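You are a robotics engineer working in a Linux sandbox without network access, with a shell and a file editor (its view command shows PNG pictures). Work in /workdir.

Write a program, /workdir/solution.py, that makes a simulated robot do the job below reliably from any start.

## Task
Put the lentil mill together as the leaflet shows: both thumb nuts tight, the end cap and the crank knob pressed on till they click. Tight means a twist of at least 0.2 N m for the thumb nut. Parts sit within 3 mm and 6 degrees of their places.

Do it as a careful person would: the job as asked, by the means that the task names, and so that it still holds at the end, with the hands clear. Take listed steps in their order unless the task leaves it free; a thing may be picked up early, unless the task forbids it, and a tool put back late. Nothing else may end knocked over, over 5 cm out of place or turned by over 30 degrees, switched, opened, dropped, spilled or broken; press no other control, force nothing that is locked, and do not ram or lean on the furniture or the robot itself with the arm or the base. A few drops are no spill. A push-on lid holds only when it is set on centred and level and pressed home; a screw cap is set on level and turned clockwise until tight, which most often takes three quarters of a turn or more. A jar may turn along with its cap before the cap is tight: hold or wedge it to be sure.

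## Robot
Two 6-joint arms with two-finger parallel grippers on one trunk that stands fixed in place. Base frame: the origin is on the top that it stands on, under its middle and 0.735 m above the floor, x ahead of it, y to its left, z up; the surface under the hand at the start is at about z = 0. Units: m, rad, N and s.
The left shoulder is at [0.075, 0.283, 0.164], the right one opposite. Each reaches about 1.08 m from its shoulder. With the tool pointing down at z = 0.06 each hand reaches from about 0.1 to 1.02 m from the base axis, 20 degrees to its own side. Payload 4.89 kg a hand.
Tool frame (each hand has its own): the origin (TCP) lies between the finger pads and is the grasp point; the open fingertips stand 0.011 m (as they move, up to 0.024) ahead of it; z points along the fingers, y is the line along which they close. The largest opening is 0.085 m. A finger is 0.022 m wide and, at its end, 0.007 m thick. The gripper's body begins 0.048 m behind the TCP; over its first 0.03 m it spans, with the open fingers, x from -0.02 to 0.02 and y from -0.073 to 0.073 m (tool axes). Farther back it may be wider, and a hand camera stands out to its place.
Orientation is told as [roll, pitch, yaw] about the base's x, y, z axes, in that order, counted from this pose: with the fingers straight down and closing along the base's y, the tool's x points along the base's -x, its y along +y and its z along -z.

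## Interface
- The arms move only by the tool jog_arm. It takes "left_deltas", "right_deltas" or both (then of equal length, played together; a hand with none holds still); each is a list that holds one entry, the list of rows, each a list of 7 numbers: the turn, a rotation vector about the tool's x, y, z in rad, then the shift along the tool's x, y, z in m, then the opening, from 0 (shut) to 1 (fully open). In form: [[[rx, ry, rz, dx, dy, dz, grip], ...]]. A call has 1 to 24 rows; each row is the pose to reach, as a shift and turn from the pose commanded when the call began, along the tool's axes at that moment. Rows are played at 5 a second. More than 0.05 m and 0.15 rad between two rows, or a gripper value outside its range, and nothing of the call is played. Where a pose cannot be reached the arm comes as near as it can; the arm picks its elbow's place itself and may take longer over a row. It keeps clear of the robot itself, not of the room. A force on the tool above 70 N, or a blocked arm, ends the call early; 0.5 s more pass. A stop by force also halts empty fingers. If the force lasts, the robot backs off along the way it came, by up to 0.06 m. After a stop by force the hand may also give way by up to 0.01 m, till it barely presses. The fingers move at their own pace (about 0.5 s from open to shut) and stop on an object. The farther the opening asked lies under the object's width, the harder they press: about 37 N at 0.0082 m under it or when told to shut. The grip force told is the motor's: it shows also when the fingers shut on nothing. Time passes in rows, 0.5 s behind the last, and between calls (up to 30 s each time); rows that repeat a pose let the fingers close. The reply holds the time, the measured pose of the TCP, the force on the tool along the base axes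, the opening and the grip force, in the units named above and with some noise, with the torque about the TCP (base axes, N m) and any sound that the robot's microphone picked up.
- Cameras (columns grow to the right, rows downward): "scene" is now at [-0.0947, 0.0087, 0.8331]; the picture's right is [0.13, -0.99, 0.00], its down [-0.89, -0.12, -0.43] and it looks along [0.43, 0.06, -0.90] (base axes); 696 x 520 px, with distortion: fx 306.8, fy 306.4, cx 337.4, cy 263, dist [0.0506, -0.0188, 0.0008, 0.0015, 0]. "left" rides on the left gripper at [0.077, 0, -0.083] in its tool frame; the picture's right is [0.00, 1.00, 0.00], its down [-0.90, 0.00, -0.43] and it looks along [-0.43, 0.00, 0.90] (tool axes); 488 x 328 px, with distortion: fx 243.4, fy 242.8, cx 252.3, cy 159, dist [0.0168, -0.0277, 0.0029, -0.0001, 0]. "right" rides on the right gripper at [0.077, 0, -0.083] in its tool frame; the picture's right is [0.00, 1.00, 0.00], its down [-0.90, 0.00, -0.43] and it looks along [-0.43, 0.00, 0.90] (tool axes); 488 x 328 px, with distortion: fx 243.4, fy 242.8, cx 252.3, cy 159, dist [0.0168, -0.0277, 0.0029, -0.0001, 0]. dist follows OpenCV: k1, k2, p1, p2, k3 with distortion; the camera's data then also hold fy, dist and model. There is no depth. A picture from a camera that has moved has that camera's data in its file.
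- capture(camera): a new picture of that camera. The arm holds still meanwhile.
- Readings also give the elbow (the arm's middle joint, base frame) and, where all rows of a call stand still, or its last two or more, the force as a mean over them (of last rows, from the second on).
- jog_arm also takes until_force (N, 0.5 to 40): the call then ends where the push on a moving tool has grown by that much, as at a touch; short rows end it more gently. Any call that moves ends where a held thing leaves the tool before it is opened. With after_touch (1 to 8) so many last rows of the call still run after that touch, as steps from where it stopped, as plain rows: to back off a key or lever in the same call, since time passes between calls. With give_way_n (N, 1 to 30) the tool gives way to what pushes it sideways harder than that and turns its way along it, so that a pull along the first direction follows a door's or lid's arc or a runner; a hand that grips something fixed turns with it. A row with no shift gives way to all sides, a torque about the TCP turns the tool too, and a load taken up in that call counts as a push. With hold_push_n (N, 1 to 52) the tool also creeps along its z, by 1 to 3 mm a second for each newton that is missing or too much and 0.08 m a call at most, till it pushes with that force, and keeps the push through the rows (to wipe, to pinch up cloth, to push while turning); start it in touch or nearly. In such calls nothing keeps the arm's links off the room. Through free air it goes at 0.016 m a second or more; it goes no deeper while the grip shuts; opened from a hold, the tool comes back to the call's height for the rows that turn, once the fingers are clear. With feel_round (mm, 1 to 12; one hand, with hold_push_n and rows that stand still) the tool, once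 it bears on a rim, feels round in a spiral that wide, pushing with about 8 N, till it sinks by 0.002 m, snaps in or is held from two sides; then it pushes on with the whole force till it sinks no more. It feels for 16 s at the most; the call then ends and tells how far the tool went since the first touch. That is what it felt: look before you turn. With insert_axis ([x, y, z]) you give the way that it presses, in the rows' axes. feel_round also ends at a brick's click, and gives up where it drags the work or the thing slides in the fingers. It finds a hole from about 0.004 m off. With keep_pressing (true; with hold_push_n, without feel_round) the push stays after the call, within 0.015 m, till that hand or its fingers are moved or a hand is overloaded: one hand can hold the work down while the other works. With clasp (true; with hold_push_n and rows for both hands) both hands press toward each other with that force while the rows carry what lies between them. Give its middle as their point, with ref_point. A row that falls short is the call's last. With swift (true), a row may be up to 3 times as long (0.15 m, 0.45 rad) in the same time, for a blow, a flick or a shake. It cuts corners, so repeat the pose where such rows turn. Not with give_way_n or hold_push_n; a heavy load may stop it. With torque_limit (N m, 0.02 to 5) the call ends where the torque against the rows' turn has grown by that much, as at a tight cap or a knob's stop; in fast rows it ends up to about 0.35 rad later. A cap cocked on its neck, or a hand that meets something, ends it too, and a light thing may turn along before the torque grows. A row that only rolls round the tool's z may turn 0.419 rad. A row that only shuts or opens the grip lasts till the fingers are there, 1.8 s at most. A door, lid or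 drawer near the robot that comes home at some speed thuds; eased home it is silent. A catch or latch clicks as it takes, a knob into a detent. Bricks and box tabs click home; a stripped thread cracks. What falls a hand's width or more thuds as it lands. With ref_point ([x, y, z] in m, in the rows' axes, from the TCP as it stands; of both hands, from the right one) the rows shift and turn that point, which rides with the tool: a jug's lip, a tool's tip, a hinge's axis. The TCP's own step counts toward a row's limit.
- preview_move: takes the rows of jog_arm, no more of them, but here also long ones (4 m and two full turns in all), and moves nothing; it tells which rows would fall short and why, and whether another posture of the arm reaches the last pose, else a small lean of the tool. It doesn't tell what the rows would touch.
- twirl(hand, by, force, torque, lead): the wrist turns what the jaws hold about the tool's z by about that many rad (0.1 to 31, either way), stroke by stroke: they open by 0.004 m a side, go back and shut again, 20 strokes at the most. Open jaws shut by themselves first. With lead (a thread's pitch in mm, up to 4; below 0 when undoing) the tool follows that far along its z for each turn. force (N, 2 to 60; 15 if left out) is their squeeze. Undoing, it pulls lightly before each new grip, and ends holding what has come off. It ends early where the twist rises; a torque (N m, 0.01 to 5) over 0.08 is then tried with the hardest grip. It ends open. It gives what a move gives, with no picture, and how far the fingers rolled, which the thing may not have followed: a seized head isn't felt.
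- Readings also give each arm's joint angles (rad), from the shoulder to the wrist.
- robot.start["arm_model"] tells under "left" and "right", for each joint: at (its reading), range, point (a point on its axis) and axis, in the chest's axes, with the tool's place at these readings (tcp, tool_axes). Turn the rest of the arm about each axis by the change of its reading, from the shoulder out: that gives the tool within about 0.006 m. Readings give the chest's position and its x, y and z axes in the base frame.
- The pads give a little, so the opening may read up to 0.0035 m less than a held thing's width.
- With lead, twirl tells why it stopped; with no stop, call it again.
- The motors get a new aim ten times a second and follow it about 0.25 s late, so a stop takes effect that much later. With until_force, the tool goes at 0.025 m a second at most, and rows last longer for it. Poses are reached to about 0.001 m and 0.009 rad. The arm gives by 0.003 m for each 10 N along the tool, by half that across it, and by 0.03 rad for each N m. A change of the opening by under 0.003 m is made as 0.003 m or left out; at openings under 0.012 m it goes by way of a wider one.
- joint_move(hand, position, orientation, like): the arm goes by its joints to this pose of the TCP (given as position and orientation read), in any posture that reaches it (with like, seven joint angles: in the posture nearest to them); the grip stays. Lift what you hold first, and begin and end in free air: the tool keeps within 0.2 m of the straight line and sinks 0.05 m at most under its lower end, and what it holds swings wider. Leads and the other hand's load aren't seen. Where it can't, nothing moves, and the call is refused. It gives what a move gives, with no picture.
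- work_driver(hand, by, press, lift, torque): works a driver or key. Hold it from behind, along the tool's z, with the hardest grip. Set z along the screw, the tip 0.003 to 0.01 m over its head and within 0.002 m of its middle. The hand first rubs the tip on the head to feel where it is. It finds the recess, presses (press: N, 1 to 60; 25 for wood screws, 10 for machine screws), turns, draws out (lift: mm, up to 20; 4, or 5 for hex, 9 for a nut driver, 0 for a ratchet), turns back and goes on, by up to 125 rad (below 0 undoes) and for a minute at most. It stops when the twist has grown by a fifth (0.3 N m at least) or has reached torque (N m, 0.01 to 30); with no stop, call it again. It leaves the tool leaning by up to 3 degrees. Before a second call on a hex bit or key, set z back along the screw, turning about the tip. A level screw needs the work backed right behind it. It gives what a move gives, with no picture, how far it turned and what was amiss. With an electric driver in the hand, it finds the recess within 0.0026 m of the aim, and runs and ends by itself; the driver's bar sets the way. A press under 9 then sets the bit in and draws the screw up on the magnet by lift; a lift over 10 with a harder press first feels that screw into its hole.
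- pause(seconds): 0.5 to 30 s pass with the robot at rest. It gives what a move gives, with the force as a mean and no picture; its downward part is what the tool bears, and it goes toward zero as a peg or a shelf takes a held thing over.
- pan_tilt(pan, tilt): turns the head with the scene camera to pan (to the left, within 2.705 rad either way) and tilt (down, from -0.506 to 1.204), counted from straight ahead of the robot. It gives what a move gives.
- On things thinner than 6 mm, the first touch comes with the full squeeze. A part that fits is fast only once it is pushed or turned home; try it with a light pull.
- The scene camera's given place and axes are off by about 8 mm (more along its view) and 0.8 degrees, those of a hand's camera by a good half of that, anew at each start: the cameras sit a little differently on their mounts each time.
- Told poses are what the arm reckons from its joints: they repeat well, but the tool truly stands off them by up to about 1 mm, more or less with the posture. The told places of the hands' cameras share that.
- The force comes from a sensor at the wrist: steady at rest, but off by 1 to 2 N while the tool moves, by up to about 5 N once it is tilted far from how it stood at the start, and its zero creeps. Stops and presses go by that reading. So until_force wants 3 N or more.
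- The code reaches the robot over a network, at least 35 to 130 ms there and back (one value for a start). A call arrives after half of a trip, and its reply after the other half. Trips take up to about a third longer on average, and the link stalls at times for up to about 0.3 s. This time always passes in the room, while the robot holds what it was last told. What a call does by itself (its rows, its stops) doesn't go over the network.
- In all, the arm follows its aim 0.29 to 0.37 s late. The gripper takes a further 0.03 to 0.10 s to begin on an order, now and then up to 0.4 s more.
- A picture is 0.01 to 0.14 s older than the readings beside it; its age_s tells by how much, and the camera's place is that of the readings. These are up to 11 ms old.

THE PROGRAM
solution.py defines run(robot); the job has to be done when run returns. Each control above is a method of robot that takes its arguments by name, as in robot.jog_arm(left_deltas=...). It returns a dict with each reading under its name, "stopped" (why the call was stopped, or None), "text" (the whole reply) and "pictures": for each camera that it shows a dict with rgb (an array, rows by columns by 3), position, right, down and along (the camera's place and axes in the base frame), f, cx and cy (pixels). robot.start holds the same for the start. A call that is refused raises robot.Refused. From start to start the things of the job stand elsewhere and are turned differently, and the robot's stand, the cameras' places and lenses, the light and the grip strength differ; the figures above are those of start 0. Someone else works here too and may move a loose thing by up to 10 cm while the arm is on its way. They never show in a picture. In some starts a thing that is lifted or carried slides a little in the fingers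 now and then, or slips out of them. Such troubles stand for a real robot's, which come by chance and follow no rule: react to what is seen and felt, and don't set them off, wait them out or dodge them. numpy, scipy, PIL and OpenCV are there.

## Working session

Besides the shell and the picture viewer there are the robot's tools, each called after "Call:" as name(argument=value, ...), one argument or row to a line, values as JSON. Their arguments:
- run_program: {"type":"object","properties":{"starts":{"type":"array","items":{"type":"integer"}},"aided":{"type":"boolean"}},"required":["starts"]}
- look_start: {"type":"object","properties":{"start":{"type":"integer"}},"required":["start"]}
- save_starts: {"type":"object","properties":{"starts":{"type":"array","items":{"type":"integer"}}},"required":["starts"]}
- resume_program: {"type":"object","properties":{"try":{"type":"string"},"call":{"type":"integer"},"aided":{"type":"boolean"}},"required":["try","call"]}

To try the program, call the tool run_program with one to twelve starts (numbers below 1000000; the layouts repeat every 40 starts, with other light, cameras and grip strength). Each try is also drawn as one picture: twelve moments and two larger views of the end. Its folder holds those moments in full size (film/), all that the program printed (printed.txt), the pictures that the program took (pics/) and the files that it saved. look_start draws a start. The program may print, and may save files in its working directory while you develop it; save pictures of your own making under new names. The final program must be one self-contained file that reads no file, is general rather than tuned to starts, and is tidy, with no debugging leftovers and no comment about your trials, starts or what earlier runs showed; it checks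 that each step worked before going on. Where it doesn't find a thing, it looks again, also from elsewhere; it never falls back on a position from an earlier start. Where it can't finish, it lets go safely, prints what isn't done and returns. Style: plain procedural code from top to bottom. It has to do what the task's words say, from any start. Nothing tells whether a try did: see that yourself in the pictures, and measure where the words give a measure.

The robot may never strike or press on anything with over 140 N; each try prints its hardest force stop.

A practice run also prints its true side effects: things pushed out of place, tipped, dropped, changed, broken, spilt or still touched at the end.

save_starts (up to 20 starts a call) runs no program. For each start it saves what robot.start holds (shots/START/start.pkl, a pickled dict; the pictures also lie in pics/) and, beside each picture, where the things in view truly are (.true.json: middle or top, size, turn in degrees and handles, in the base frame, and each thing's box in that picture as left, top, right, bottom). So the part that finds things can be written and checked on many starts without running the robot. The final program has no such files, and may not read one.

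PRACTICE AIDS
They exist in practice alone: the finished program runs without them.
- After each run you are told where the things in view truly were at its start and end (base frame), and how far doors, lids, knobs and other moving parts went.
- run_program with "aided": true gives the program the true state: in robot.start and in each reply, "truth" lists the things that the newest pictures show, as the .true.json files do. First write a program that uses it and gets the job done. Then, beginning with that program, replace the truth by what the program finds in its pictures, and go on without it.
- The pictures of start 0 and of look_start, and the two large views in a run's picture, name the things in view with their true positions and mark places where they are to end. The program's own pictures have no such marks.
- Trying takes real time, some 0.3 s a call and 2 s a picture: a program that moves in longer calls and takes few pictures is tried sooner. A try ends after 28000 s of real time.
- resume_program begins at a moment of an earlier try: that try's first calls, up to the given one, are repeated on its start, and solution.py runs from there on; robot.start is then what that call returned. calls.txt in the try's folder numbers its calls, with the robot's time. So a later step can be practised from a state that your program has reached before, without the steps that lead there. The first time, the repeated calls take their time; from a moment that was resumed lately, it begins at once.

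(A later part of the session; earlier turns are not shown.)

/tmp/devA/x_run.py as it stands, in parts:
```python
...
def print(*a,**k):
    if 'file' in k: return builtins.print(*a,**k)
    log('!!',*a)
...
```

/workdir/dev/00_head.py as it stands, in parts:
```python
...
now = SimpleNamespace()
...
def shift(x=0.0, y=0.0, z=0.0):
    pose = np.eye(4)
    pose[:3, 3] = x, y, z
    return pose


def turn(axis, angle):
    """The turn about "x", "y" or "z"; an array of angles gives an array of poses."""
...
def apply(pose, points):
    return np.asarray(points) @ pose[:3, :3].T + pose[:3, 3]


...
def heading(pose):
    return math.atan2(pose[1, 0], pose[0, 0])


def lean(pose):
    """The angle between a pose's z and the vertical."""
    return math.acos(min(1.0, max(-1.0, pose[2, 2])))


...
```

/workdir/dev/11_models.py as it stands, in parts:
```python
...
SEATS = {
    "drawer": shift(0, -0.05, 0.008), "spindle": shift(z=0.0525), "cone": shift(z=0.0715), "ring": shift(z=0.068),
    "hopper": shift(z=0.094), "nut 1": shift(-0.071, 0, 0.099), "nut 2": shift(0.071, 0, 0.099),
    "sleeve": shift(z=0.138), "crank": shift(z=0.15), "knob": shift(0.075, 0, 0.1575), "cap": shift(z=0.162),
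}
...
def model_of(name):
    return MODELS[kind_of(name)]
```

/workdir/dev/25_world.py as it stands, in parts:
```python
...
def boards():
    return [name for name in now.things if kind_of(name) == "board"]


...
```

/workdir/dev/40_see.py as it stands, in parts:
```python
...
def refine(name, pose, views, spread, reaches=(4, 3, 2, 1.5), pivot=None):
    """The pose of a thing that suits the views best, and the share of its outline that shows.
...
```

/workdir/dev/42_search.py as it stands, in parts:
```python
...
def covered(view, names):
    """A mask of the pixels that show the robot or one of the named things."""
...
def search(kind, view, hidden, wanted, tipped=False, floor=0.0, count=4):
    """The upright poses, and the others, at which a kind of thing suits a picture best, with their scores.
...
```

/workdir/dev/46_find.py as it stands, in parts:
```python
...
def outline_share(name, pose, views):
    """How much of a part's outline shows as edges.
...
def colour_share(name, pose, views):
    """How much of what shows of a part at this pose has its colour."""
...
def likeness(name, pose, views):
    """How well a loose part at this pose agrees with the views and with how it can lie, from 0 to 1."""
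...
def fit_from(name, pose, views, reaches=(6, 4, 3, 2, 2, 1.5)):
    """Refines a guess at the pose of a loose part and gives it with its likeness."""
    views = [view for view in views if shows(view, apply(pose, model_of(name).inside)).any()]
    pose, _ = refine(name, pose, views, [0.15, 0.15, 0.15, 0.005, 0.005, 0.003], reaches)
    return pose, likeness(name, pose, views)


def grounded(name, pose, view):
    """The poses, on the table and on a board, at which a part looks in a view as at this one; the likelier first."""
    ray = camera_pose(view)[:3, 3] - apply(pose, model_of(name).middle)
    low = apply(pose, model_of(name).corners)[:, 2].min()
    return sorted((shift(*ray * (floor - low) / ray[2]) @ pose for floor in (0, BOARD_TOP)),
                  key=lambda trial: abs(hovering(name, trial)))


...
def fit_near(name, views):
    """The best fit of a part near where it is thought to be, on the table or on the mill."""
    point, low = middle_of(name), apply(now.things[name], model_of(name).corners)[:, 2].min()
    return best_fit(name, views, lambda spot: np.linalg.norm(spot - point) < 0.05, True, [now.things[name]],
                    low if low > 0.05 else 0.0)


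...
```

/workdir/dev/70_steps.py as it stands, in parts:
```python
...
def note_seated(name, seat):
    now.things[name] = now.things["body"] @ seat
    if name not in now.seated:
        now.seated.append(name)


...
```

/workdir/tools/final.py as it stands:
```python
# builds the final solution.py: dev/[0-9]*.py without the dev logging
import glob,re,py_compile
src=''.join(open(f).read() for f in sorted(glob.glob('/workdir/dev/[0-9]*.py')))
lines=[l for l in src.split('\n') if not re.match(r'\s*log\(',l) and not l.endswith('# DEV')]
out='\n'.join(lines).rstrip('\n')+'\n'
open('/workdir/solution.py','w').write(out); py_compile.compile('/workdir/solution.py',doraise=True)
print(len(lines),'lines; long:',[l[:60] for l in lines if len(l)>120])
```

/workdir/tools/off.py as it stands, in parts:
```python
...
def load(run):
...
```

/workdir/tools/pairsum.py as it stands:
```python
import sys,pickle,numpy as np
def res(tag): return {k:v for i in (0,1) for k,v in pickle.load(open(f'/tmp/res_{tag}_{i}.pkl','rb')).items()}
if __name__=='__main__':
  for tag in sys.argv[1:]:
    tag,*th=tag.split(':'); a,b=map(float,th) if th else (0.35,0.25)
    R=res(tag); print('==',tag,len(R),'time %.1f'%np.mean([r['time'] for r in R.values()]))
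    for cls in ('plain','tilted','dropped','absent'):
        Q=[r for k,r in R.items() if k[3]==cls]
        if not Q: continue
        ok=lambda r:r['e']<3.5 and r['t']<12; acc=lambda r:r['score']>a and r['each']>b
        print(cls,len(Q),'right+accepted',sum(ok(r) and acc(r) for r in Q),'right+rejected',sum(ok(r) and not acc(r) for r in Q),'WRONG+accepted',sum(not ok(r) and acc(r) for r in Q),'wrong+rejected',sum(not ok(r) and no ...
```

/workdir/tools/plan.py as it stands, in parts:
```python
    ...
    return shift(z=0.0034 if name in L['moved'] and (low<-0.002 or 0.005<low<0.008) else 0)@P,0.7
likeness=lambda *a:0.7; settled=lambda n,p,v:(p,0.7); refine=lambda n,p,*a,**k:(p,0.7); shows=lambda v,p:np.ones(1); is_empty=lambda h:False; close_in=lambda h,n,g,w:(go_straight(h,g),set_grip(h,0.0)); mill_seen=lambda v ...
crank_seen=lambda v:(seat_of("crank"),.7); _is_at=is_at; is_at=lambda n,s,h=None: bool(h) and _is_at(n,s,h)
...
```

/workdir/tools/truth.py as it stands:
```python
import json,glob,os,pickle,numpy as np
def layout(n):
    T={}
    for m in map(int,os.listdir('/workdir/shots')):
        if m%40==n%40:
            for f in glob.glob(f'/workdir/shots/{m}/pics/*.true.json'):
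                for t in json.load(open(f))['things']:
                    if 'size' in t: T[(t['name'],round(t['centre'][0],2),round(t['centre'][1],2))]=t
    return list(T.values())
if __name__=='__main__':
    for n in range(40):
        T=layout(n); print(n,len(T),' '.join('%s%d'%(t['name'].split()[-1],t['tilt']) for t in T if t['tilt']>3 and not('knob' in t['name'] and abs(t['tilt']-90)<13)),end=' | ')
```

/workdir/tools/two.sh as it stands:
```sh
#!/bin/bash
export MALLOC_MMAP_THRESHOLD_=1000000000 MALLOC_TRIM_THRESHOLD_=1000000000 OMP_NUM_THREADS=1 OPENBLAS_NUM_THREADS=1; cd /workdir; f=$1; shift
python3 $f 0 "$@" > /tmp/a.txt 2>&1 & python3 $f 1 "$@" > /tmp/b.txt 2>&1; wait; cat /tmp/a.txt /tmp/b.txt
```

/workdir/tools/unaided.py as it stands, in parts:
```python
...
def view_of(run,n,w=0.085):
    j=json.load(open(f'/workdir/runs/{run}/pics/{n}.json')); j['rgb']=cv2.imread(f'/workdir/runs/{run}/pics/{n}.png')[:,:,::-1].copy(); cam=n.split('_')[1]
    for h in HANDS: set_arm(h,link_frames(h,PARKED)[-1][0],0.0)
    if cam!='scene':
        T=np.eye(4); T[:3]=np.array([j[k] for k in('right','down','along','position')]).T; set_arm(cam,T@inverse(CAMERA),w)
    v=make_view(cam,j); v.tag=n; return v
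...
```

```bash
cd /workdir && sed -i 's/^likeness=lambda \*a:0.7;/outline_share=lambda *a:0.7; likeness=lambda *a:0.7;/' tools/plan.py; (timeout 200 python3 tools/rests.py 0 "[0,1,2,3]" spindle > /tmp/r.txt 2>&1 &) ; cat > /tmp/h4.py <<'E'
exec(open('/workdir/tools/unaided.py').read())
log=lambda *a:None
R='036_start210'; vars(now).update(pickle.load(open('/tmp/now210.pkl','rb')))
for n in('drawer','spindle','cone','ring'): note_seated(n,SEATS[n])
for n in ['231_right','413_right']:
    now.things.pop('hopper',None); v=view_of(R,n,0.0)
    F=search('hopper',v,covered(v,set(now.things)-set(boards())),on_table,True,count=12)
    for g in F:
        for p,s in g[:12]:
            if lean(p)>3 or s>g[4][1]: q,t=fit_from('hopper',grounded('hopper',p,v)[0],[v]); print(n,'%.2f'%s,apply(p,model_of('hopper').middle),int(math.degrees(lean(p))),int(math.degrees(heading(p))),'-> %.2f'%t)
E
python3 /tmp/h4.py
```

```text
231_right 0.60 [ 0.12 -0.22  0.03] 0 -158 -> 0.08
231_right 0.48 [ 0.14 -0.22  0.03] 0 178 -> 0.20
231_right 0.45 [ 0.11 -0.23  0.03] 0 -151 -> 0.20
231_right 0.42 [ 0.1  -0.24  0.03] 0 -154 -> 0.22
231_right 0.58 [ 0.13 -0.22  0.04] 78 21 -> 0.14
231_right 0.56 [ 0.12 -0.22  0.04] 25 -1 -> 0.20
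231_right 0.54 [ 0.15 -0.21  0.04] 78 -151 -> 0.12
231_right 0.47 [ 0.12 -0.23  0.06] 25 -145 -> 0.21
413_right 0.62 [ 0.09 -0.28  0.03] 0 174 -> 0.01
413_right 0.60 [ 0.11 -0.27  0.03] 0 155 -> 0.10
413_right 0.52 [ 0.13 -0.28  0.03] 0 148 -> 0.14
413_right 0.52 [ 0.1  -0.28  0.03] 0 144 -> 0.13
413_right 0.66 [ 0.13 -0.27  0.04] 78 -166 -> 0.10
413_right 0.63 [ 0.14 -0.28  0.04] 78 -16 -> 0.16
413_right 0.62 [ 0.08 -0.27  0.06] 25 -178 -> 0.01
413_right 0.60 [ 0.14 -0.28  0.04] 25 -9 -> 0.15
413_right 0.37 [ 0.13 -0.31  0.03] 180 123 -> 0.06
413_right 0.31 [ 0.14 -0.31  0.03] 180 -86 -> 0.07
413_right 0.27 [ 0.1  -0.32  0.03] 180 116 -> 0.06
```

```bash
cd /workdir && cat > /tmp/h5.py <<'E'
exec(open('/workdir/tools/unaided.py').read())
log=lambda *a:None
R='036_start210'; vars(now).update(pickle.load(open('/tmp/now210.pkl','rb')))
for n in('drawer','spindle','cone','ring'): note_seated(n,SEATS[n])
for n,(x,y,h) in [('275_left',(.12,-.22,0)),('278_left',(.12,-.22,0)),('308_left',(.14,-.26,0)),('373_right',(.1,-.26,0)),('391_right',(.1,-.26,0))]:
    now.things['hopper']=shift(x,y,0)@turn('z',h); v=view_of(R,n); P,s=fit_near('hopper',[v]); print(n,'%.2f'%s,P[:3,3],int(math.degrees(lean(P))))
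v=view_of(R,'231_right',0.0); P=shift(.11,-.24,.044)@turn('z',.41)@turn('x',math.pi); P,_=refine('hopper',P,[v],[.1,.1,.1,.01,.01,.003],(20,10,8,6,4,3,2,1.5)); print(P[:3,3],likeness('hopper',P,[v]),outline_share('hopper',P,[v]),colour_share('hopper',P,[v]))
E
python3 /tmp/h5.py; cat /tmp/r.txt | grep -v -i "gimbal\|stopped = " | cut -c1-160; sed -n 70,92p dev/10_solid.py
```

```text
275_left 0.49 [ 0.11 -0.24  0.04] 179
278_left 0.47 [ 0.11 -0.24  0.04] 179
308_left 0.57 [ 0.13 -0.28  0.04] 179
373_right 0.61 [ 0.08 -0.28  0.04] 179
391_right 0.53 [ 0.08 -0.28  0.04] 179
[ 0.11 -0.24  0.04] 0.5007038 0.9613752804411562 0.49502414
spindle rest 1 w 28 [0.35 0.03] ok 20s
spindle rest 1 w 7 [0.18 0.13] ok 2s
spindle rest 2 w 39 [0.33 0.13] ok 2s
spindle rest 2 w 34 [0.37 0.01] ok 1s
        bounds.append((middle * MM, (np.array([reach, reach, half[2]]) if is_round else half) * MM, is_round))
    for contour, normal in marks:
        edges += [(a, b, normal, normal) for a, b in zip(contour, np.roll(contour, 1, axis=0))]
    start, end, first, second = np.array(edges, float).transpose(1, 0, 2)
    length = np.linalg.norm(end - start, axis=1)
    count = np.maximum(1, np.round(length / spacing)).astype(int)
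    edge = np.repeat(np.arange(len(count)), count)
    share = np.concatenate([(np.arange(n) + 0.5) / n for n in count])
    bend = (first * second).sum(axis=1)
    corners = np.vstack(solids) * MM
    middle = (corners.min(axis=0) + corners.max(axis=0)) / 2
    trials = np.random.default_rng(0).uniform(corners.min(axis=0), corners.max(axis=0), (2000, 3))
    inside = trials[np.any([(trials @ p[:, :3].T + p[:, 3]).max(axis=1) < -MM for p in planes], axis=0)][:32]
    stances = [turn("x", x) @ turn("y", y) @ shift(*-middle) for x, y in np.radians([(0, 0), *rests, *leans])]
    stances = np.array([shift(z=-apply(stance, corners)[:, 2].min()) @ stance for stance in stances])
    return SimpleNamespace(
        points=(start[edge] + share[:, None] * (end - start)[edge]) * MM, tangents=unit(end - start)[edge],
        first=first[edge], second=second[edge], sharp=((bend < 0.8) | (bend > 0.9999))[edge],
        lengths=(length / count)[edge] * MM, planes=np.vstack(planes), bounds=bounds,
        plane_starts=np.cumsum([0] + [len(p) for p in planes[:-1]]), solids=[solid * MM for solid in solids],
        corners=corners[ConvexHull(corners).vertices], middle=middle, inside=inside,
        radius=np.linalg.norm(corners - middle, axis=1).max(), symmetry=symmetry, reversible=reversible,
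        rests=stances[:1 + len(rests)], stances=stances, grips=grips)
```

```bash
cd /workdir && timeout 200 tools/two.sh tools/pairs.py h1 "plain tilted" hopper; python3 - <<'E'
import sys; sys.path.insert(0,'/workdir/tools')
from pairsum import res
R=res('h1'); print(len(R),sum(n['e']<3.5 and n['t']<12 and n['score']>.35 and n['each']>.25 for n in R.values()),min(n['score'] for n in R.values()))
E
python3 tools/final.py && python3 tools/lint.py && python3 -c "import solution; print('ok')" && diff /tmp/sol_036.py solution.py
```

```text
19 19 0.5637286
2468 lines; long: []
set_aside unused pose
ok
243c243,244
<          on_top(circle(3.2, 71, sides=12), 5), on_top(circle(3.2, -71, sides=12), 5)],
---
>          underneath(circle(20.7), 0),
>          *[face(circle(3.2, x, sides=12), z) for x in (-71, 71) for face, z in ((on_top, 5), (underneath, 0))]],
834a836,837
>     if len(points) > 3000:
>         return np.concatenate([behind_robot(view, half) for half in np.array_split(points, 2)])
1008a1012
> PINK = [(0.02, 0.6), (0.17, 0.6), (-0.3, 4)]
1018c1022
< COLOURS = {"hopper": [RED], "nut": [BRASS], "sleeve": [BRASS], "drawer": [WOOD, PALE_WOOD], "knob": [WOOD],
---
> COLOURS = {"hopper": [RED, PINK], "nut": [BRASS], "sleeve": [BRASS], "drawer": [WOOD, PALE_WOOD], "knob": [WOOD],
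1631a1636,1637
>         for view in views:
>             view.matches.clear()
1849c1855,1858
<     """A few level places with much room round them, well apart, as poses."""
---
>     """A few level places with much room round them, well apart, as poses.
> 
>     Those at which a long part does not fit whichever way it is turned come last.
>     """
1850a1860
>     least = min(reach, 0.055)
1859c1869
<             cost[np.abs(outside) < reach] = np.inf
---
>             cost += np.where(np.abs(outside) < least, np.inf, np.abs(outside) < reach)
1862c1872,1873
<     cost += np.where(room > reach, 12 * (0.13 - room), np.inf) + np.abs(points[:, 0] - 0.34) + whim(len(points))
---
>     cost += np.where(room > least, 12 * (0.13 - room) + (room < reach), np.inf)
>     cost += np.abs(points[:, 0] - 0.34) + whim(len(points))
1885c1896,1897
<         yield np.concatenate([spot @ turn("z", angle) @ variants for angle in np.radians(np.arange(0, 360, 30))])
---
>         poses = np.concatenate([spot @ turn("z", angle) @ variants for angle in np.radians(np.arange(0, 360, 30))])
>         yield poses[room_gap(placed(shift(z=0.005) @ poses, load_spheres(name)), [name]) > 0.003]
1957c1969
<         if set(things_at(swept, 0.0)) <= {name}:
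---
>         if set(things_at(swept, 0.0)) <= {name} and on_table(middle + 0.1 * frame[:3, 0]):
2398a2411
>     """Frees the hands of whatever a step that broke off has left in them."""
2400c2413
<         now.aim[hand] = tool_pose(hand)
---
>         now.aim[hand], width = tool_pose(hand), now.reading[hand + "_gripper_width"]
2407a2421,2422
>         elif now.opening[hand] == 0 and not is_empty(hand):
>             back_off(hand, width)
```

```bash
cd /workdir && cp solution.py /tmp/sol_037.py
```

```text
(no output)
```

Call:
run_program(
  starts=[212,213,214,215,216,217,218,219,220,221,222,223],
  aided=false,
)

```text
start 212: the program ran to its end; ended at 1227 s after 461 calls; force stops 0; side effects: none; picture: runs/037_start212/film.png
truly, at the start (base frame, m): mill body middle [0.296, 0.162, 0.056], turned -86.0 degrees; mill spindle middle [0.322, 0.456, 0.071], turned -84.0 degrees; grinding cone middle [0.476, 0.308, 0.012], turned 161.0 degrees; grinding ring middle [0.313, 0.368, 0.013], turned 20.0 degrees; mill hopper middle [0.444, 0.136, 0.022], turned -87.0 degrees; spacer sleeve middle [0.381, -0.212, 0.016], turned 83.0 degrees; mill crank middle [0.338, -0.123, 0.021], turned -90.0 degrees; thumb nut middle [0.523, -0.083, 0.013], turned 18.0 degrees; thumb nut middle [0.173, -0.217, 0.013], turned 55.0 degrees; spindle end cap middle [0.286, 0.004, 0.02], turned 39.0 degrees; wooden crank knob middle [0.394, -0.112, 0.024], turned 42.0 degrees; lentil mill leaflet middle [0.617, 0.163, 0.133], turned -90.0 degrees; mill parts board middle [0.333, -0.126, 0.005], turned -90.0 degrees
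truly, at the end (base frame, m): mill body middle [0.295, 0.162, 0.056], turned -86.0 degrees; flour drawer middle [0.296, 0.163, 0.029], turned -86.0 degrees; mill spindle middle [0.315, 0.163, 0.113], turned -145.0 degrees; grinding cone middle [0.315, 0.163, 0.083], turned 98.0 degrees; grinding ring middle [0.315, 0.164, 0.081], turned -25.0 degrees; mill hopper middle [0.315, 0.163, 0.116], turned -86.0 degrees; spacer sleeve middle [0.315, 0.163, 0.144], turned 120.0 degrees; mill crank middle [0.319, 0.126, 0.158], turned -85.0 degrees; thumb nut middle [0.31, 0.234, 0.112], turned -22.0 degrees; thumb nut middle [0.321, 0.093, 0.112], turned 76.0 degrees; spindle end cap middle [0.316, 0.163, 0.173], turned 41.0 degrees; wooden crank knob middle [0.322, 0.087, 0.172], turned 88.0 degrees
put on hopper: the hopper is no longer where it was
put on nut 2: the right arm stopped: stopped in row 5 (right hand): the held thing left the tool; the commanded pose is now the measured one

start 213: the program ran to its end; ended at 1269 s after 488 calls; force stops 0; side effects: none; picture: runs/037_start213/film.png
truly, at the start (base frame, m): mill body middle [0.316, 0.094, 0.056], turned -95.0 degrees; mill spindle middle [0.307, 0.355, 0.071], turned -100.0 degrees; grinding cone middle [0.165, 0.306, 0.016], turned 54.0 degrees; grinding ring middle [0.457, 0.487, 0.023], turned -39.0 degrees; mill hopper middle [0.313, -0.128, 0.032], turned -175.0 degrees; spacer sleeve middle [0.405, -0.339, 0.016], turned 100.0 degrees; mill crank middle [0.318, -0.253, 0.021], turned -84.0 degrees; thumb nut middle [0.232, -0.064, 0.013], turned 0.0 degrees; thumb nut middle [0.22, -0.331, 0.023], turned 179.0 degrees; spindle end cap middle [0.447, -0.142,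 0.02], turned 47.0 degrees; wooden crank knob middle [0.18, -0.179, 0.024], turned 65.0 degrees; lentil mill leaflet middle [0.611, 0.087, 0.133], turned -92.0 degrees; mill parts board middle [0.313, -0.257, 0.005], turned -84.0 degrees; napkin middle [0.281, -0.494, 0.022], its own corners [[0.389, -0.496, 0.006], [0.291, -0.458, 0.001], [0.171, -0.468, 0.001], [0.261, -0.552, 0.001]], 16% lying open
truly, at the end (base frame, m): mill body middle [0.316, 0.094, 0.056], turned -95.0 degrees; flour drawer middle [0.317, 0.094, 0.029], turned -95.0 degrees; grinding cone middle [0.336, 0.093, 0.083], turned 82.0 degrees; grinding ring middle [0.336, 0.093, 0.081], turned -95.0 degrees; mill hopper middle [0.336, 0.093, 0.116], turned -95.0 degrees; spacer sleeve middle [0.336, 0.093, 0.144], turned 169.0 degrees; mill crank middle [0.333, 0.055, 0.159], turned -94.0 degrees; thumb nut middle [0.342, 0.164, 0.112], turned -65.0 degrees; thumb nut middle [0.33, 0.022, 0.112], turned 172.0 degrees; spindle end cap middle [0.336, 0.093, 0.173], turned -138.0 degrees; wooden crank knob middle [0.329, 0.016, 0.172], turned 55.0 degrees
press on cap: the right arm stopped: stopped in row 10 (right hand): the held thing left the tool; the commanded pose is now the measured one

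start 214: the program ran to its end; ended at 1624 s after 623 calls; force stops 0; side effects: none; picture: runs/037_start214/film.png
truly, at the start (base frame, m): mill body middle [0.33, 0.189, 0.056], turned -99.0 degrees; flour drawer middle [0.444, 0.55, 0.031], turned -24.0 degrees; grinding cone middle [0.2, 0.612, 0.022], turned -96.0 degrees; grinding ring middle [0.392, 0.374, 0.021], turned -21.0 degrees; mill hopper middle [0.379, -0.049, 0.032], turned 85.0 degrees; spacer sleeve middle [0.138, -0.064, 0.009], turned 86.0 degrees; mill crank middle [0.308, -0.131, 0.021], turned -92.0 degrees; thumb nut middle [0.175, 0.094, 0.013], turned 35.0 degrees; thumb nut middle [0.21, 0.022, 0.013], turned 73.0 degrees; spindle end cap middle [0.312, 0.047, 0.01], turned 10.0 degrees; wooden crank knob middle [0.19, -0.236, 0.024], turned 142.0 degrees; lentil mill leaflet middle [0.609, 0.172, 0.133], turned -87.0 degrees; mill parts board middle [0.315, 0.534, 0.013], turned -101.0 degrees; mill parts board middle [0.303, -0.133, 0.005], turned -92.0 degrees
truly, at the end (base frame, m): mill body middle [0.329, 0.189, 0.056], turned -98.0 degrees; flour drawer middle [0.33, 0.189, 0.029], turned -98.0 degrees; mill spindle middle [0.349, 0.186, 0.113], turned 82.0 degrees; grinding cone middle [0.349, 0.186, 0.083], turned 136.0 degrees; grinding ring middle [0.349, 0.186, 0.081], turned -98.0 degrees; mill hopper middle [0.35, 0.186, 0.116], turned 81.0 degrees; spacer sleeve middle [0.35, 0.186, 0.144], turned 73.0 degrees; mill crank middle [0.344, 0.148, 0.158], turned -99.0 degrees; thumb nut middle [0.36, 0.256, 0.112], turned -65.0 degrees; thumb nut middle [0.339, 0.116, 0.112], turned 63.0 degrees; spindle end cap middle [0.35, 0.185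, 0.173], turned 50.0 degrees; wooden crank knob middle [0.338, 0.11, 0.172], turned -147.0 degrees
put on spindle: the left arm stopped: stopped in row 15 (left hand): the held thing left the tool; the commanded pose is now the measured one
put on spindle: the spindle does not sit in its place
put on ring: the left arm stopped: stopped in row 6 (left hand): the held thing left the tool; the commanded pose is now the measured one
press on cap: the right arm stopped: stopped in row 7 (right hand): the held thing left the tool; the commanded pose is now the measured one

start 215: the program ran to its end; ended at 1178 s after 457 calls; force stops 0; side effects: none; picture: runs/037_start215/film.png
truly, at the start (base frame, m): mill body middle [0.31, -0.01, 0.056], turned -90.0 degrees; flour drawer middle [0.413, 0.474, 0.029], turned 16.0 degrees; mill spindle middle [0.344, 0.243, 0.071], turned -91.0 degrees; grinding cone middle [0.484, 0.306, 0.022], turned -71.0 degrees; grinding ring middle [0.211, 0.132, 0.013], turned -98.0 degrees; mill hopper middle [0.212, -0.192, 0.029], turned -21.0 degrees; spacer sleeve middle [0.368, -0.16, 0.006], turned -87.0 degrees; mill crank middle [0.318, -0.351, 0.021], turned -96.0 degrees; thumb nut middle [0.195, -0.034, 0.013], turned 133.0 degrees; spindle end cap middle [0.442, -0.114, 0.01], turned 65.0 degrees; wooden crank knob middle [0.133, -0.262, 0.013], turned -81.0 degrees; lentil mill leaflet middle [0.624, -0.033, 0.133], turned -91.0 degrees; mill parts board middle [0.345, 0.323, 0.013], turned -91.0 degrees; mill parts board middle [0.313, -0.353, 0.005], turned -96.0 degrees
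truly, at the end (base frame, m): mill body middle [0.309, -0.01, 0.056], turned -90.0 degrees; flour drawer middle [0.31, -0.01, 0.029], turned -90.0 degrees; grinding cone middle [0.33, -0.01, 0.083], turned -90.0 degrees; grinding ring middle [0.329, -0.01, 0.081], turned -90.0 degrees; mill hopper middle [0.33, -0.01, 0.116], turned -90.0 degrees; mill crank middle [0.329, -0.048, 0.158], turned -91.0 degrees; thumb nut middle [0.329, -0.081, 0.112], turned -99.0 degrees; thumb nut middle [0.33, 0.061, 0.112], turned -41.0 degrees; spindle end cap middle [0.33, -0.01, 0.173], turned 83.0 degrees; wooden crank knob middle [0.329, -0.087, 0.172], turned -69.0 degrees

start 216: the program ran to its end; ended at 1196 s after 439 calls; force stops 0; side effects: none; picture: runs/037_start216/film.png
truly, at the start (base frame, m): mill body middle [0.301, 0.16, 0.056], turned -70.0 degrees; flour drawer middle [0.396, 0.655, 0.031], turned 97.0 degrees; mill spindle middle [0.311, 0.454, 0.071], turned -89.0 degrees; grinding cone middle [0.457, 0.171, 0.012], turned 26.0 degrees; grinding ring middle [0.179, 0.565, 0.023], turned -23.0 degrees; mill hopper middle [0.423, -0.192, 0.032], turned 89.0 degrees; spacer sleeve middle [0.331, -0.3, 0.006], turned 98.0 degrees; mill crank middle [0.326, -0.112, 0.021], turned -88.0 degrees; thumb nut middle [0.191, -0.224, 0.023], turned 121.0 degrees; thumb nut middle [0.185, -0.05, 0.023], turned 106.0 degrees; spindle end cap middle [0.444, 0.055, 0.01], turned -150.0 degrees; wooden crank knob middle [0.1, -0.187, 0.012], turned 103.0 degrees; lentil mill leaflet middle [0.607, 0.219, 0.133], turned -92.0 degrees; mill parts board middle [0.321, -0.115, 0.005], turned -88.0 degrees; mill parts board middle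 [0.309, 0.534, 0.013], turned -89.0 degrees; napkin middle [0.281, -0.394, 0.022], its own corners [[0.389, -0.396, 0.006], [0.291, -0.358, 0.001], [0.171, -0.368, 0.001], [0.26, -0.452, 0.001]], 16% lying open
truly, at the end (base frame, m): mill body middle [0.3, 0.16, 0.056], turned -70.0 degrees; flour drawer middle [0.301, 0.16, 0.029], turned -70.0 degrees; grinding cone middle [0.32, 0.167, 0.083], turned 49.0 degrees; grinding ring middle [0.319, 0.167, 0.081], turned -130.0 degrees; mill hopper middle [0.32, 0.166, 0.116], turned 109.0 degrees; spacer sleeve middle [0.32, 0.166, 0.144], turned 151.0 degrees; mill crank middle [0.333, 0.131, 0.158], turned -70.0 degrees; thumb nut middle [0.343, 0.1, 0.112], turned 149.0 degrees; thumb nut middle [0.295, 0.233, 0.112], turned 44.0 degrees; spindle end cap middle [0.321, 0.166, 0.173], turned -133.0 degrees; wooden crank knob middle [0.347, 0.094, 0.172], turned 171.0 degrees

start 217: the program ran to its end; ended at 1456 s after 569 calls; force stops 1, the hardest at 70 N; side effects: none; picture: runs/037_start217/film.png
truly, at the start (base frame, m): mill body middle [0.289, -0.056, 0.056], turned -87.0 degrees; flour drawer middle [0.285, 0.383, 0.028], turned 135.0 degrees; mill spindle middle [0.331, 0.145, 0.071], turned -85.0 degrees; grinding cone middle [0.432, 0.043, 0.012], turned 177.0 degrees; grinding ring middle [0.486, 0.252, 0.019], turned 67.0 degrees; mill hopper middle [0.479, -0.403, 0.031], turned 108.0 degrees; spacer sleeve middle [0.353, -0.216, 0.006], turned 166.0 degrees; mill crank middle [0.326, -0.391, 0.021], turned -85.0 degrees; thumb nut middle [0.209, -0.19, 0.013], turned 119.0 degrees; lentil mill leaflet middle [0.627, -0.086, 0.133], turned -91.0 degrees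; mill parts board middle [0.321, -0.394, 0.005], turned -85.0 degrees; napkin middle [0.281, -0.644, 0.022], its own corners [[0.389, -0.646, 0.006], [0.291, -0.608, 0.001], [0.171, -0.618, 0.001], [0.26, -0.702, 0.001]], 16% lying open; mill parts board middle [0.324, 0.225, 0.013], turned -85.0 degrees
truly, at the end (base frame, m): mill body middle [0.289, -0.056, 0.056], turned -87.0 degrees; flour drawer middle [0.29, -0.056, 0.029], turned -87.0 degrees; mill spindle middle [0.309, -0.056, 0.113], turned -147.0 degrees; grinding cone middle [0.309, -0.055, 0.083], turned 154.0 degrees; grinding ring middle [0.309, -0.055, 0.081], turned 33.0 degrees; mill hopper middle [0.308, -0.055, 0.116], turned 93.0 degrees; spacer sleeve middle [0.309, -0.056, 0.144], turned 178.0 degrees; mill crank middle [0.311, -0.093, 0.158], turned -87.0 degrees; thumb nut middle [0.306, 0.016, 0.112], turned 103.0 degrees; thumb nut middle [0.312, -0.126, 0.112], turned 128.0 degrees; spindle end cap middle [0.309, -0.056, 0.173], turned -97.0 degrees; wooden crank knob middle [0.313, -0.132, 0.172], turned -61.0 degrees
start drawer: the drawer is no longer where it was

start 218: the program ran to its end; ended at 1258 s after 451 calls; force stops 0; side effects: none; picture: runs/037_start218/film.png
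truly, at the start (base frame, m): mill body middle [0.266, -0.019, 0.056], turned -76.0 degrees; flour drawer middle [0.436, 0.124, 0.021], turned -177.0 degrees; mill spindle middle [0.337, 0.236, 0.071], turned -92.0 degrees; grinding cone middle [0.292, 0.364, 0.022], turned 162.0 degrees; grinding ring middle [0.385, 0.301, 0.023], turned 9.0 degrees; mill hopper middle [0.483, -0.328, 0.032], turned 153.0 degrees; spacer sleeve middle [0.233, -0.266, 0.016], turned 124.0 degrees; mill crank middle [0.345, -0.317, 0.021], turned -90.0 degrees; thumb nut middle [0.281, -0.483, 0.013], turned 54.0 degrees; thumb nut middle [0.33, -0.215, 0.023], turned -99.0 degrees; spindle end cap middle [0.208, -0.175, 0.008], turned -176.0 degrees; wooden crank knob middle [0.317, -0.508, 0.014], turned 81.0 degrees; lentil mill leaflet middle [0.613, -0.026, 0.133], turned -91.0 degrees; mill parts board middle [0.34, -0.32, 0.005], turned -90.0 degrees; mill parts board middle [0.34, 0.316, 0.013], turned -92.0 degrees
truly, at the end (base frame, m): mill body middle [0.265, -0.019, 0.056], turned -76.0 degrees; flour drawer middle [0.266, -0.019, 0.029], turned -76.0 degrees; grinding ring middle [0.284, -0.014, 0.081], turned -16.0 degrees; mill hopper middle [0.285, -0.014, 0.116], turned -77.0 degrees; spacer sleeve middle [0.285, -0.014, 0.144], turned 152.0 degrees; mill crank middle [0.294, -0.051, 0.158], turned -76.0 degrees; thumb nut middle [0.302, -0.083, 0.112], turned 140.0 degrees; thumb nut middle [0.268, 0.055, 0.112], turned -140.0 degrees; spindle end cap middle [0.285, -0.015, 0.173], turned 123.0 degrees; wooden crank knob middle [0.303, -0.089, 0.172], turned -137.0 degrees

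start 219: the program ran to its end; ended at 1528 s after 513 calls; force stops 0; side effects: none; picture: runs/037_start219/film.png
truly, at the start (base frame, m): mill body middle [0.323, -0.031, 0.056], turned -82.0 degrees; flour drawer middle [0.25, 0.299, 0.031], turned -50.0 degrees; mill spindle middle [0.345, 0.186, 0.071], turned -87.0 degrees; grinding cone middle [0.439, 0.382, 0.022], turned -13.0 degrees; grinding ring middle [0.176, 0.197, 0.019], turned 91.0 degrees; mill hopper middle [0.312, -0.479, 0.032], turned 4.0 degrees; mill crank middle [0.348, -0.379, 0.021], turned -89.0 degrees; thumb nut middle [0.465, -0.116, 0.013], turned -111.0 degrees; thumb nut middle [0.319, -0.193, 0.013], turned 133.0 degrees; spindle end cap middle [0.446, -0.459, 0.02], turned 84.0 degrees; wooden crank knob middle [0.213, -0.304, 0.024], turned -167.0 degrees; lentil mill leaflet middle [0.625, -0.033, 0.133], turned -91.0 degrees; mill parts board middle [0.341, 0.266, 0.013], turned -87.0 degrees; mill parts board middle [0.343, -0.382, 0.005], turned -89.0 degrees
truly, at the end (base frame, m): mill body middle [0.322, -0.032, 0.056], turned -82.0 degrees; flour drawer middle [0.323, -0.032, 0.029], turned -82.0 degrees; mill spindle middle [0.342, -0.029, 0.113], turned -142.0 degrees; grinding cone middle [0.342, -0.029, 0.083], turned -82.0 degrees; grinding ring middle [0.342, -0.029, 0.081], turned 98.0 degrees; mill hopper middle [0.342, -0.029, 0.116], turned 98.0 degrees; spacer sleeve middle [0.342, -0.029, 0.144], turned 36.0 degrees; mill crank middle [0.348, -0.066, 0.158], turned -82.0 degrees; thumb nut middle [0.332, 0.041, 0.112], turned -171.0 degrees; thumb nut middle [0.352, -0.099, 0.112], turned 165.0 degrees; spindle end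 cap middle [0.343, -0.029, 0.173], turned 167.0 degrees; wooden crank knob middle [0.354, -0.105, 0.172], turned -146.0 degrees

start 220: the program ran to its end; ended at 1204 s after 428 calls; force stops 0; side effects: none; picture: runs/037_start220/film.png
truly, at the start (base frame, m): mill body middle [0.323, 0.014, 0.056], turned -86.0 degrees; flour drawer middle [0.345, 0.394, 0.031], turned 89.0 degrees; mill spindle middle [0.34, 0.22, 0.071], turned -90.0 degrees; grinding cone middle [0.21, 0.287, 0.022], turned -14.0 degrees; grinding ring middle [0.235, 0.382, 0.023], turned -93.0 degrees; mill hopper middle [0.442, -0.332, 0.032], turned -103.0 degrees; spacer sleeve middle [0.275, -0.281, 0.016], turned 179.0 degrees; mill crank middle [0.336, -0.288, 0.021], turned -97.0 degrees; thumb nut middle [0.218, -0.151, 0.023], turned 3.0 degrees; thumb nut middle [0.443, -0.096, 0.013], turned 100.0 degrees; spindle end cap middle [0.282, -0.49, 0.01], turned 149.0 degrees; wooden crank knob middle [0.321, -0.152, 0.024], turned 17.0 degrees; lentil mill leaflet middle [0.617, 0.006, 0.133], turned -89.0 degrees; mill parts board middle [0.34, 0.3, 0.013], turned -90.0 degrees; mill parts board middle [0.331, -0.291, 0.005], turned -97.0 degrees
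truly, at the end (base frame, m): mill body middle [0.322, 0.014, 0.056], turned -86.0 degrees; flour drawer middle [0.323, 0.014, 0.029], turned -86.0 degrees; mill spindle middle [0.343, 0.016, 0.113], turned -147.0 degrees; grinding cone middle [0.343, 0.016, 0.083], turned -26.0 degrees; grinding ring middle [0.342, 0.015, 0.081], turned -146.0 degrees; mill hopper middle [0.343, 0.016, 0.116], turned -86.0 degrees; spacer sleeve middle [0.343, 0.016, 0.144], turned -129.0 degrees; mill crank middle [0.345, -0.022, 0.158], turned -87.0 degrees; thumb nut middle [0.347, -0.055, 0.112], turned -7.0 degrees; thumb nut middle [0.338, 0.087, 0.112], turned 36.0 degrees; spindle end cap middle [0.343, 0.015, 0.173], turned -104.0 degrees; wooden crank knob middle [0.347, -0.061, 0.172], turned 47.0 degrees
start drawer: the drawer is no longer where it was

start 221: the program ran to its end; ended at 1746 s after 668 calls; force stops 0; side effects: none; picture: runs/037_start221/film.png
truly, at the start (base frame, m): mill body middle [0.327, 0.215, 0.056], turned -93.0 degrees; flour drawer middle [0.211, 0.512, 0.031], turned 95.0 degrees; mill spindle middle [0.336, 0.439, 0.071], turned -89.0 degrees; grinding cone middle [0.251, 0.373, 0.018], turned -149.0 degrees; grinding ring middle [0.428, 0.38, 0.022], turned -7.0 degrees; mill hopper middle [0.471, -0.15, 0.03], turned -169.0 degrees; spacer sleeve middle [0.376, 0.082, 0.006], turned 180.0 degrees; mill crank middle [0.311, -0.118, 0.021], turned -104.0 degrees; thumb nut middle [0.186, 0.224, 0.013], turned -96.0 degrees; thumb nut middle [0.176, -0.038, 0.023], turned -170.0 degrees; spindle end cap middle [0.257, -0.23, 0.02], turned 101.0 degrees; wooden crank knob middle [0.158, -0.199, 0.024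], turned 137.0 degrees; mill parts board middle [0.335, 0.519, 0.013], turned -89.0 degrees; mill parts board middle [0.306, -0.12, 0.005], turned -104.0 degrees; lentil mill leaflet middle [0.632, 0.212, 0.133], turned -90.0 degrees
truly, at the end (base frame, m): mill body middle [0.326, 0.216, 0.056], turned -93.0 degrees; flour drawer middle [0.327, 0.216, 0.029], turned -93.0 degrees; mill spindle middle [0.346, 0.214, 0.113], turned -152.0 degrees; grinding cone middle [0.346, 0.215, 0.083], turned 151.0 degrees; grinding ring middle [0.346, 0.214, 0.081], turned -33.0 degrees; mill hopper middle [0.346, 0.215, 0.116], turned -94.0 degrees; spacer sleeve middle [0.346, 0.214, 0.144], turned 94.0 degrees; mill crank middle [0.345, 0.176, 0.158], turned -93.0 degrees; thumb nut middle [0.342, 0.144, 0.112], turned -98.0 degrees; thumb nut middle [0.35, 0.285, 0.112], turned -154.0 degrees; spindle end cap middle [0.347, 0.213, 0.173], turned 156.0 degrees; wooden crank knob middle [0.343, 0.137, 0.172], turned -152.0 degrees
start drawer: the left arm stopped: stopped in row 11 (left hand): the held thing left the tool; the commanded pose is now the measured one
put on nut 2: the nut 2 is not to be seen in the fingers
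put on sleeve: the right arm stopped: stopped in row 10 (right hand): the held thing left the tool; the commanded pose is now the measured one
put on sleeve: the left arm stopped: stopped in row 4 (left hand): the held thing left the tool; the commanded pose is now the measured one
put on crank: the right arm stopped: stopped in row 11 (right hand): the held thing left the tool; the commanded pose is now the measured one

start 222: the program ran to its end; ended at 1265 s after 490 calls; force stops 0; side effects: none; picture: runs/037_start222/film.png
truly, at the start (base frame, m): mill body middle [0.31, -0.11, 0.056], turned -90.0 degrees; flour drawer middle [0.331, 0.383, 0.028], turned 10.0 degrees; mill spindle middle [0.31, 0.145, 0.071], turned -88.0 degrees; grinding cone middle [0.173, 0.033, 0.012], turned -52.0 degrees; grinding ring middle [0.429, 0.129, 0.023], turned 160.0 degrees; mill hopper middle [0.457, -0.218, 0.028], turned 95.0 degrees; spacer sleeve middle [0.196, -0.166, 0.006], turned 58.0 degrees; mill crank middle [0.345, -0.417, 0.021], turned -90.0 degrees; thumb nut middle [0.449, -0.374, 0.023], turned 22.0 degrees; thumb nut middle [0.2, -0.209, 0.013], turned 99.0 degrees; spindle end cap middle [0.222, -0.289, 0.02], turned 170.0 degrees; wooden crank knob middle [0.256, -0.422, 0.024], turned 116.0 degrees; lentil mill leaflet middle [0.615, -0.086, 0.133], turned -90.0 degrees; mill parts board middle [0.34, -0.42, 0.005], turned -90.0 degrees; napkin middle [0.282, -0.694, 0.022], its own corners [[0.389, -0.696, 0.006], [0.292, -0.658, 0.001], [0.171, -0.668, 0.001], [0.261, -0.752, 0.001]], 16% lying open; mill parts board middle [0.308, 0.225, 0.013], turned -88.0 degrees
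truly, at the end (base frame, m): mill body middle [0.31, -0.11, 0.056], turned -90.0 degrees; flour drawer middle [0.311, -0.109, 0.029], turned -90.0 degrees; mill spindle middle [0.33, -0.11, 0.113], turned -150.0 degrees; grinding ring middle [0.329, -0.109, 0.081], turned 90.0 degrees; mill hopper middle [0.33, -0.11, 0.116], turned 90.0 degrees; spacer sleeve middle [0.33, -0.11, 0.144], turned 60.0 degrees; mill crank middle [0.331, -0.148, 0.158], turned -90.0 degrees; thumb nut middle [0.33, -0.181, 0.112], turned 52.0 degrees; thumb nut middle [0.33, -0.039, 0.112], turned 13.0 degrees; spindle end cap middle [0.33, -0.111, 0.173], turned -171.0 degrees; wooden crank knob middle [0.331, -0.187, 0.172], turned 154.0 degrees
put on hopper: the right arm stopped: stopped in row 12 (right hand): the held thing left the tool; the commanded pose is now the measured one

start 223: the program ran to its end; ended at 1257 s after 462 calls; force stops 0; side effects: none; picture: runs/037_start223/film.png
truly, at the start (base frame, m): mill body middle [0.333, 0.188, 0.056], turned -92.0 degrees; mill spindle middle [0.334, 0.41, 0.071], turned -84.0 degrees; grinding cone middle [0.332, 0.338, 0.017], turned 155.0 degrees; grinding ring middle [0.469, 0.502, 0.023], turned -17.0 degrees; mill hopper middle [0.413, -0.001, 0.032], turned 179.0 degrees; spacer sleeve middle [0.288, -0.102, 0.016], turned 83.0 degrees; mill crank middle [0.343, -0.13, 0.021], turned -92.0 degrees; thumb nut middle [0.289, -0.167, 0.023], turned 176.0 degrees; thumb nut middle [0.254, -0.244, 0.023], turned 111.0 degrees; spindle end cap middle [0.3, 0.043, 0.01], turned -40.0 degrees; wooden crank knob middle [0.177, 0.053, 0.013], turned -152.0 degrees; lentil mill leaflet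 middle [0.618, 0.166, 0.133], turned -90.0 degrees; mill parts board middle [0.338, -0.133, 0.005], turned -92.0 degrees; mill parts board middle [0.325, 0.489, 0.013], turned -84.0 degrees
truly, at the end (base frame, m): mill body middle [0.333, 0.188, 0.056], turned -92.0 degrees; flour drawer middle [0.334, 0.188, 0.029], turned -92.0 degrees; mill spindle middle [0.353, 0.187, 0.113], turned -91.0 degrees; grinding cone middle [0.353, 0.187, 0.083], turned 26.0 degrees; grinding ring middle [0.353, 0.187, 0.081], turned -32.0 degrees; mill hopper middle [0.353, 0.188, 0.116], turned -92.0 degrees; spacer sleeve middle [0.353, 0.188, 0.144], turned 113.0 degrees; mill crank middle [0.352, 0.15, 0.159], turned -92.0 degrees; thumb nut middle [0.355, 0.258, 0.112], turned 123.0 degrees; thumb nut middle [0.35, 0.116, 0.112], turned 140.0 degrees; spindle end cap middle [0.353, 0.187, 0.173], turned 18.0 degrees; wooden crank knob middle [0.35, 0.111, 0.172], turned 113.0 degrees
press on knob: the knob is no longer where it was
```

```bash
cd /workdir && cp /tmp/sol_037.py dev/good_037.txt; cat runs/037_start217/printed.txt; grep -v "jog_arm$\|capture$\|preview_move$" runs/037_start217/calls.txt | head -20; python3 - <<'E'
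import re
L=[l.split() for l in open('/workdir/runs/037_start217/calls.txt')]
out=[];prev=0
for l in L:
    t=float(l[1]); out.append('%s%.0f'%({'jog_arm':'j','capture':'C','preview_move':'p'}.get(l[3],l[3]),t-prev) if l[3]=='jog_arm' else 'C%s@%.0f'%(l[0],t) if l[3]=='capture' else l[3][0]); prev=t
print(' '.join(out))
E
ls runs/037_start217/film
```

```text
start drawer: the drawer is no longer where it was
4 13.2 s pan_tilt
326 851.5 s twirl
387 1009.9 s twirl
C1@0 j8 j4 p C5@13 j6 j2 C8@20 j3 C10@23 p j4 C13@27 j2 C15@30 j2 C17@32 j6 j2 C20@39 j4 C22@44 j5 C24@48 j5 j4 j2 C28@59 j2 C30@62 j2 C32@64 j3 C34@67 j3 C36@70 j5 j2 C39@76 j5 C41@81 j4 C43@86 j5 j35 C46@126 j7 C48@133 j18 p j4 j4 j1 C54@159 j5 j5 C57@169 j5 j4 j3 j1 C62@182 j7 j2 C65@190 p j2 C68@200 p j3 j1 C72@210 j8 C74@218 j10 j4 j1 C78@232 j2 j2 j2 j2 j5 j4 j5 C86@254 j3 j2 j2 j4 j4 j1 j2 C94@271 j4 j4 j2 j5 j3 j4 j2 j2 j5 j4 j1 C106@307 j9 C108@316 j32 j5 j1 C112@354 j2 j2 j1 j2 j4 C118@366 j4 j4 j4 j1 j1 j2 C125@381 j4 j1 C128@386 j6 C130@392 j9 j5 j1 C134@407 j2 j2 j2 j2 j4 C140@419 j2 j5 j5 j4 j1 j1 j2 C148@439 j4 j3 j1 C152@448 j6 C154@454 j9 j2 j1 C158@466 j2 j2 j2 j2 j6 C164@479 j3 j5 j5 j4 j1 C170@498 p j4 j4 p j2 j2 C177@511 p j5 j3 j1 j1 j2 j1 j1 j2 j1 j1 j2 j1 j1 j2 j1 j1 j2 j1 j1 j2 j1 j1 j2 j1 j1 j2 j1 j1 j2 j1 j1 j2 j1 j1 j2 j1 j1 j2 j1 j1 j2 j1 j1 j2 j1 j1 j2 j1 j1 j2 j1 j1 j2 j2 j1 j1 j2 j2 C237@591 j5 j4 C240@601 j6 C242@607 j20 j4 j4 j1 C247@636 j2 j2 j2 j2 j4 j3 C254@651 j3 j4 j4 j4 j1 j1 j2 C262@670 p j4 j4 j2 C267@680 p j3 C270@686 j11 p j5 j5 j1 C276@707 j2 j2 j1 j2 j4 j4 C283@722 j3 j3 j1 j1 j2 C289@732 j5 j1 j5 j1 C294@744 j2 j2 j1 j2 j2 j4 j1 j4 j1 j4 j2 j4 j1 j4 j2 j4 j1 j4 j2 j4 j1 j4 j2 j4 j1 j4 j2 j2 j2 j1 j2 t j1 j2 C329@854 j5 j5 j1 C333@866 j6 C335@872 j8 j2 j1 C339@882 j2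 j2 j1 j2 j3 C345@892 j3 j4 j1 j1 j2 C351@902 j1 j2 j1 C355@906 j2 j2 j1 j2 j2 j4 j1 j4 j2 j4 j1 j4 j2 j4 j1 j4 j1 j4 j1 j4 j2 j4 j1 j4 j2 j4 j1 j3 j2 j1 j1 t j2 j2 C390@1014 j3 j1 C393@1018 j6 C395@1024 j13 j5 j1 C399@1043 j2 j2 j1 j2 j4 C405@1054 j2 j4 j4 j1 j1 j2 C412@1068 j4 j3 j1 C416@1076 j10 C418@1086 j21 j5 j5 j1 C423@1118 j2 j2 j1 j2 j4 C429@1129 j3 j3 j3 j1 j1 j2 C436@1142 p j4 j4 j1 C441@1154 p j4 C444@1161 j14 j5 j5 j1 C449@1186 j2 j2 j2 j2 p j4 j4 j3 j3 j1 j1 j2 j2 j1 C464@1215 j6 C466@1221 j8 j4 j4 j1 C471@1238 j2 j2 j1 j2 j5 j5 C478@1254 j3 j4 j2 j2 j2 j2 j2 j2 j2 j2 j2 j2 j1 j2 j5 j5 j1 C496@1292 j5 C498@1298 j15 j5 j5 j5 j1 C504@1328 j2 j2 j1 j2 j4 j3 j2 j1 j1 j2 j2 j1 C517@1351 j6 C519@1357 j7 j5 j1 C523@1371 j2 j2 j1 j2 j5 j4 C530@1387 j3 j3 j1 C534@1394 j5 j1 C537@1401 j5 j4 j2 j1 j2 j2 j1 j2 j2 j1 j2 j2 j1 j2 j2 j1 j2 j2 j1 j1 j1 j1 j1 j2 j1 j2 j2 j1 C566@1446 j4 C568@1449 j7
00_0s.png
01_27s.png
02_75s.png
03_159s.png
04_231s.png
05_348s.png
06_487s.png
07_675s.png
08_948s.png
09_1120s.png
10_1312s.png
11_1456s.png
```

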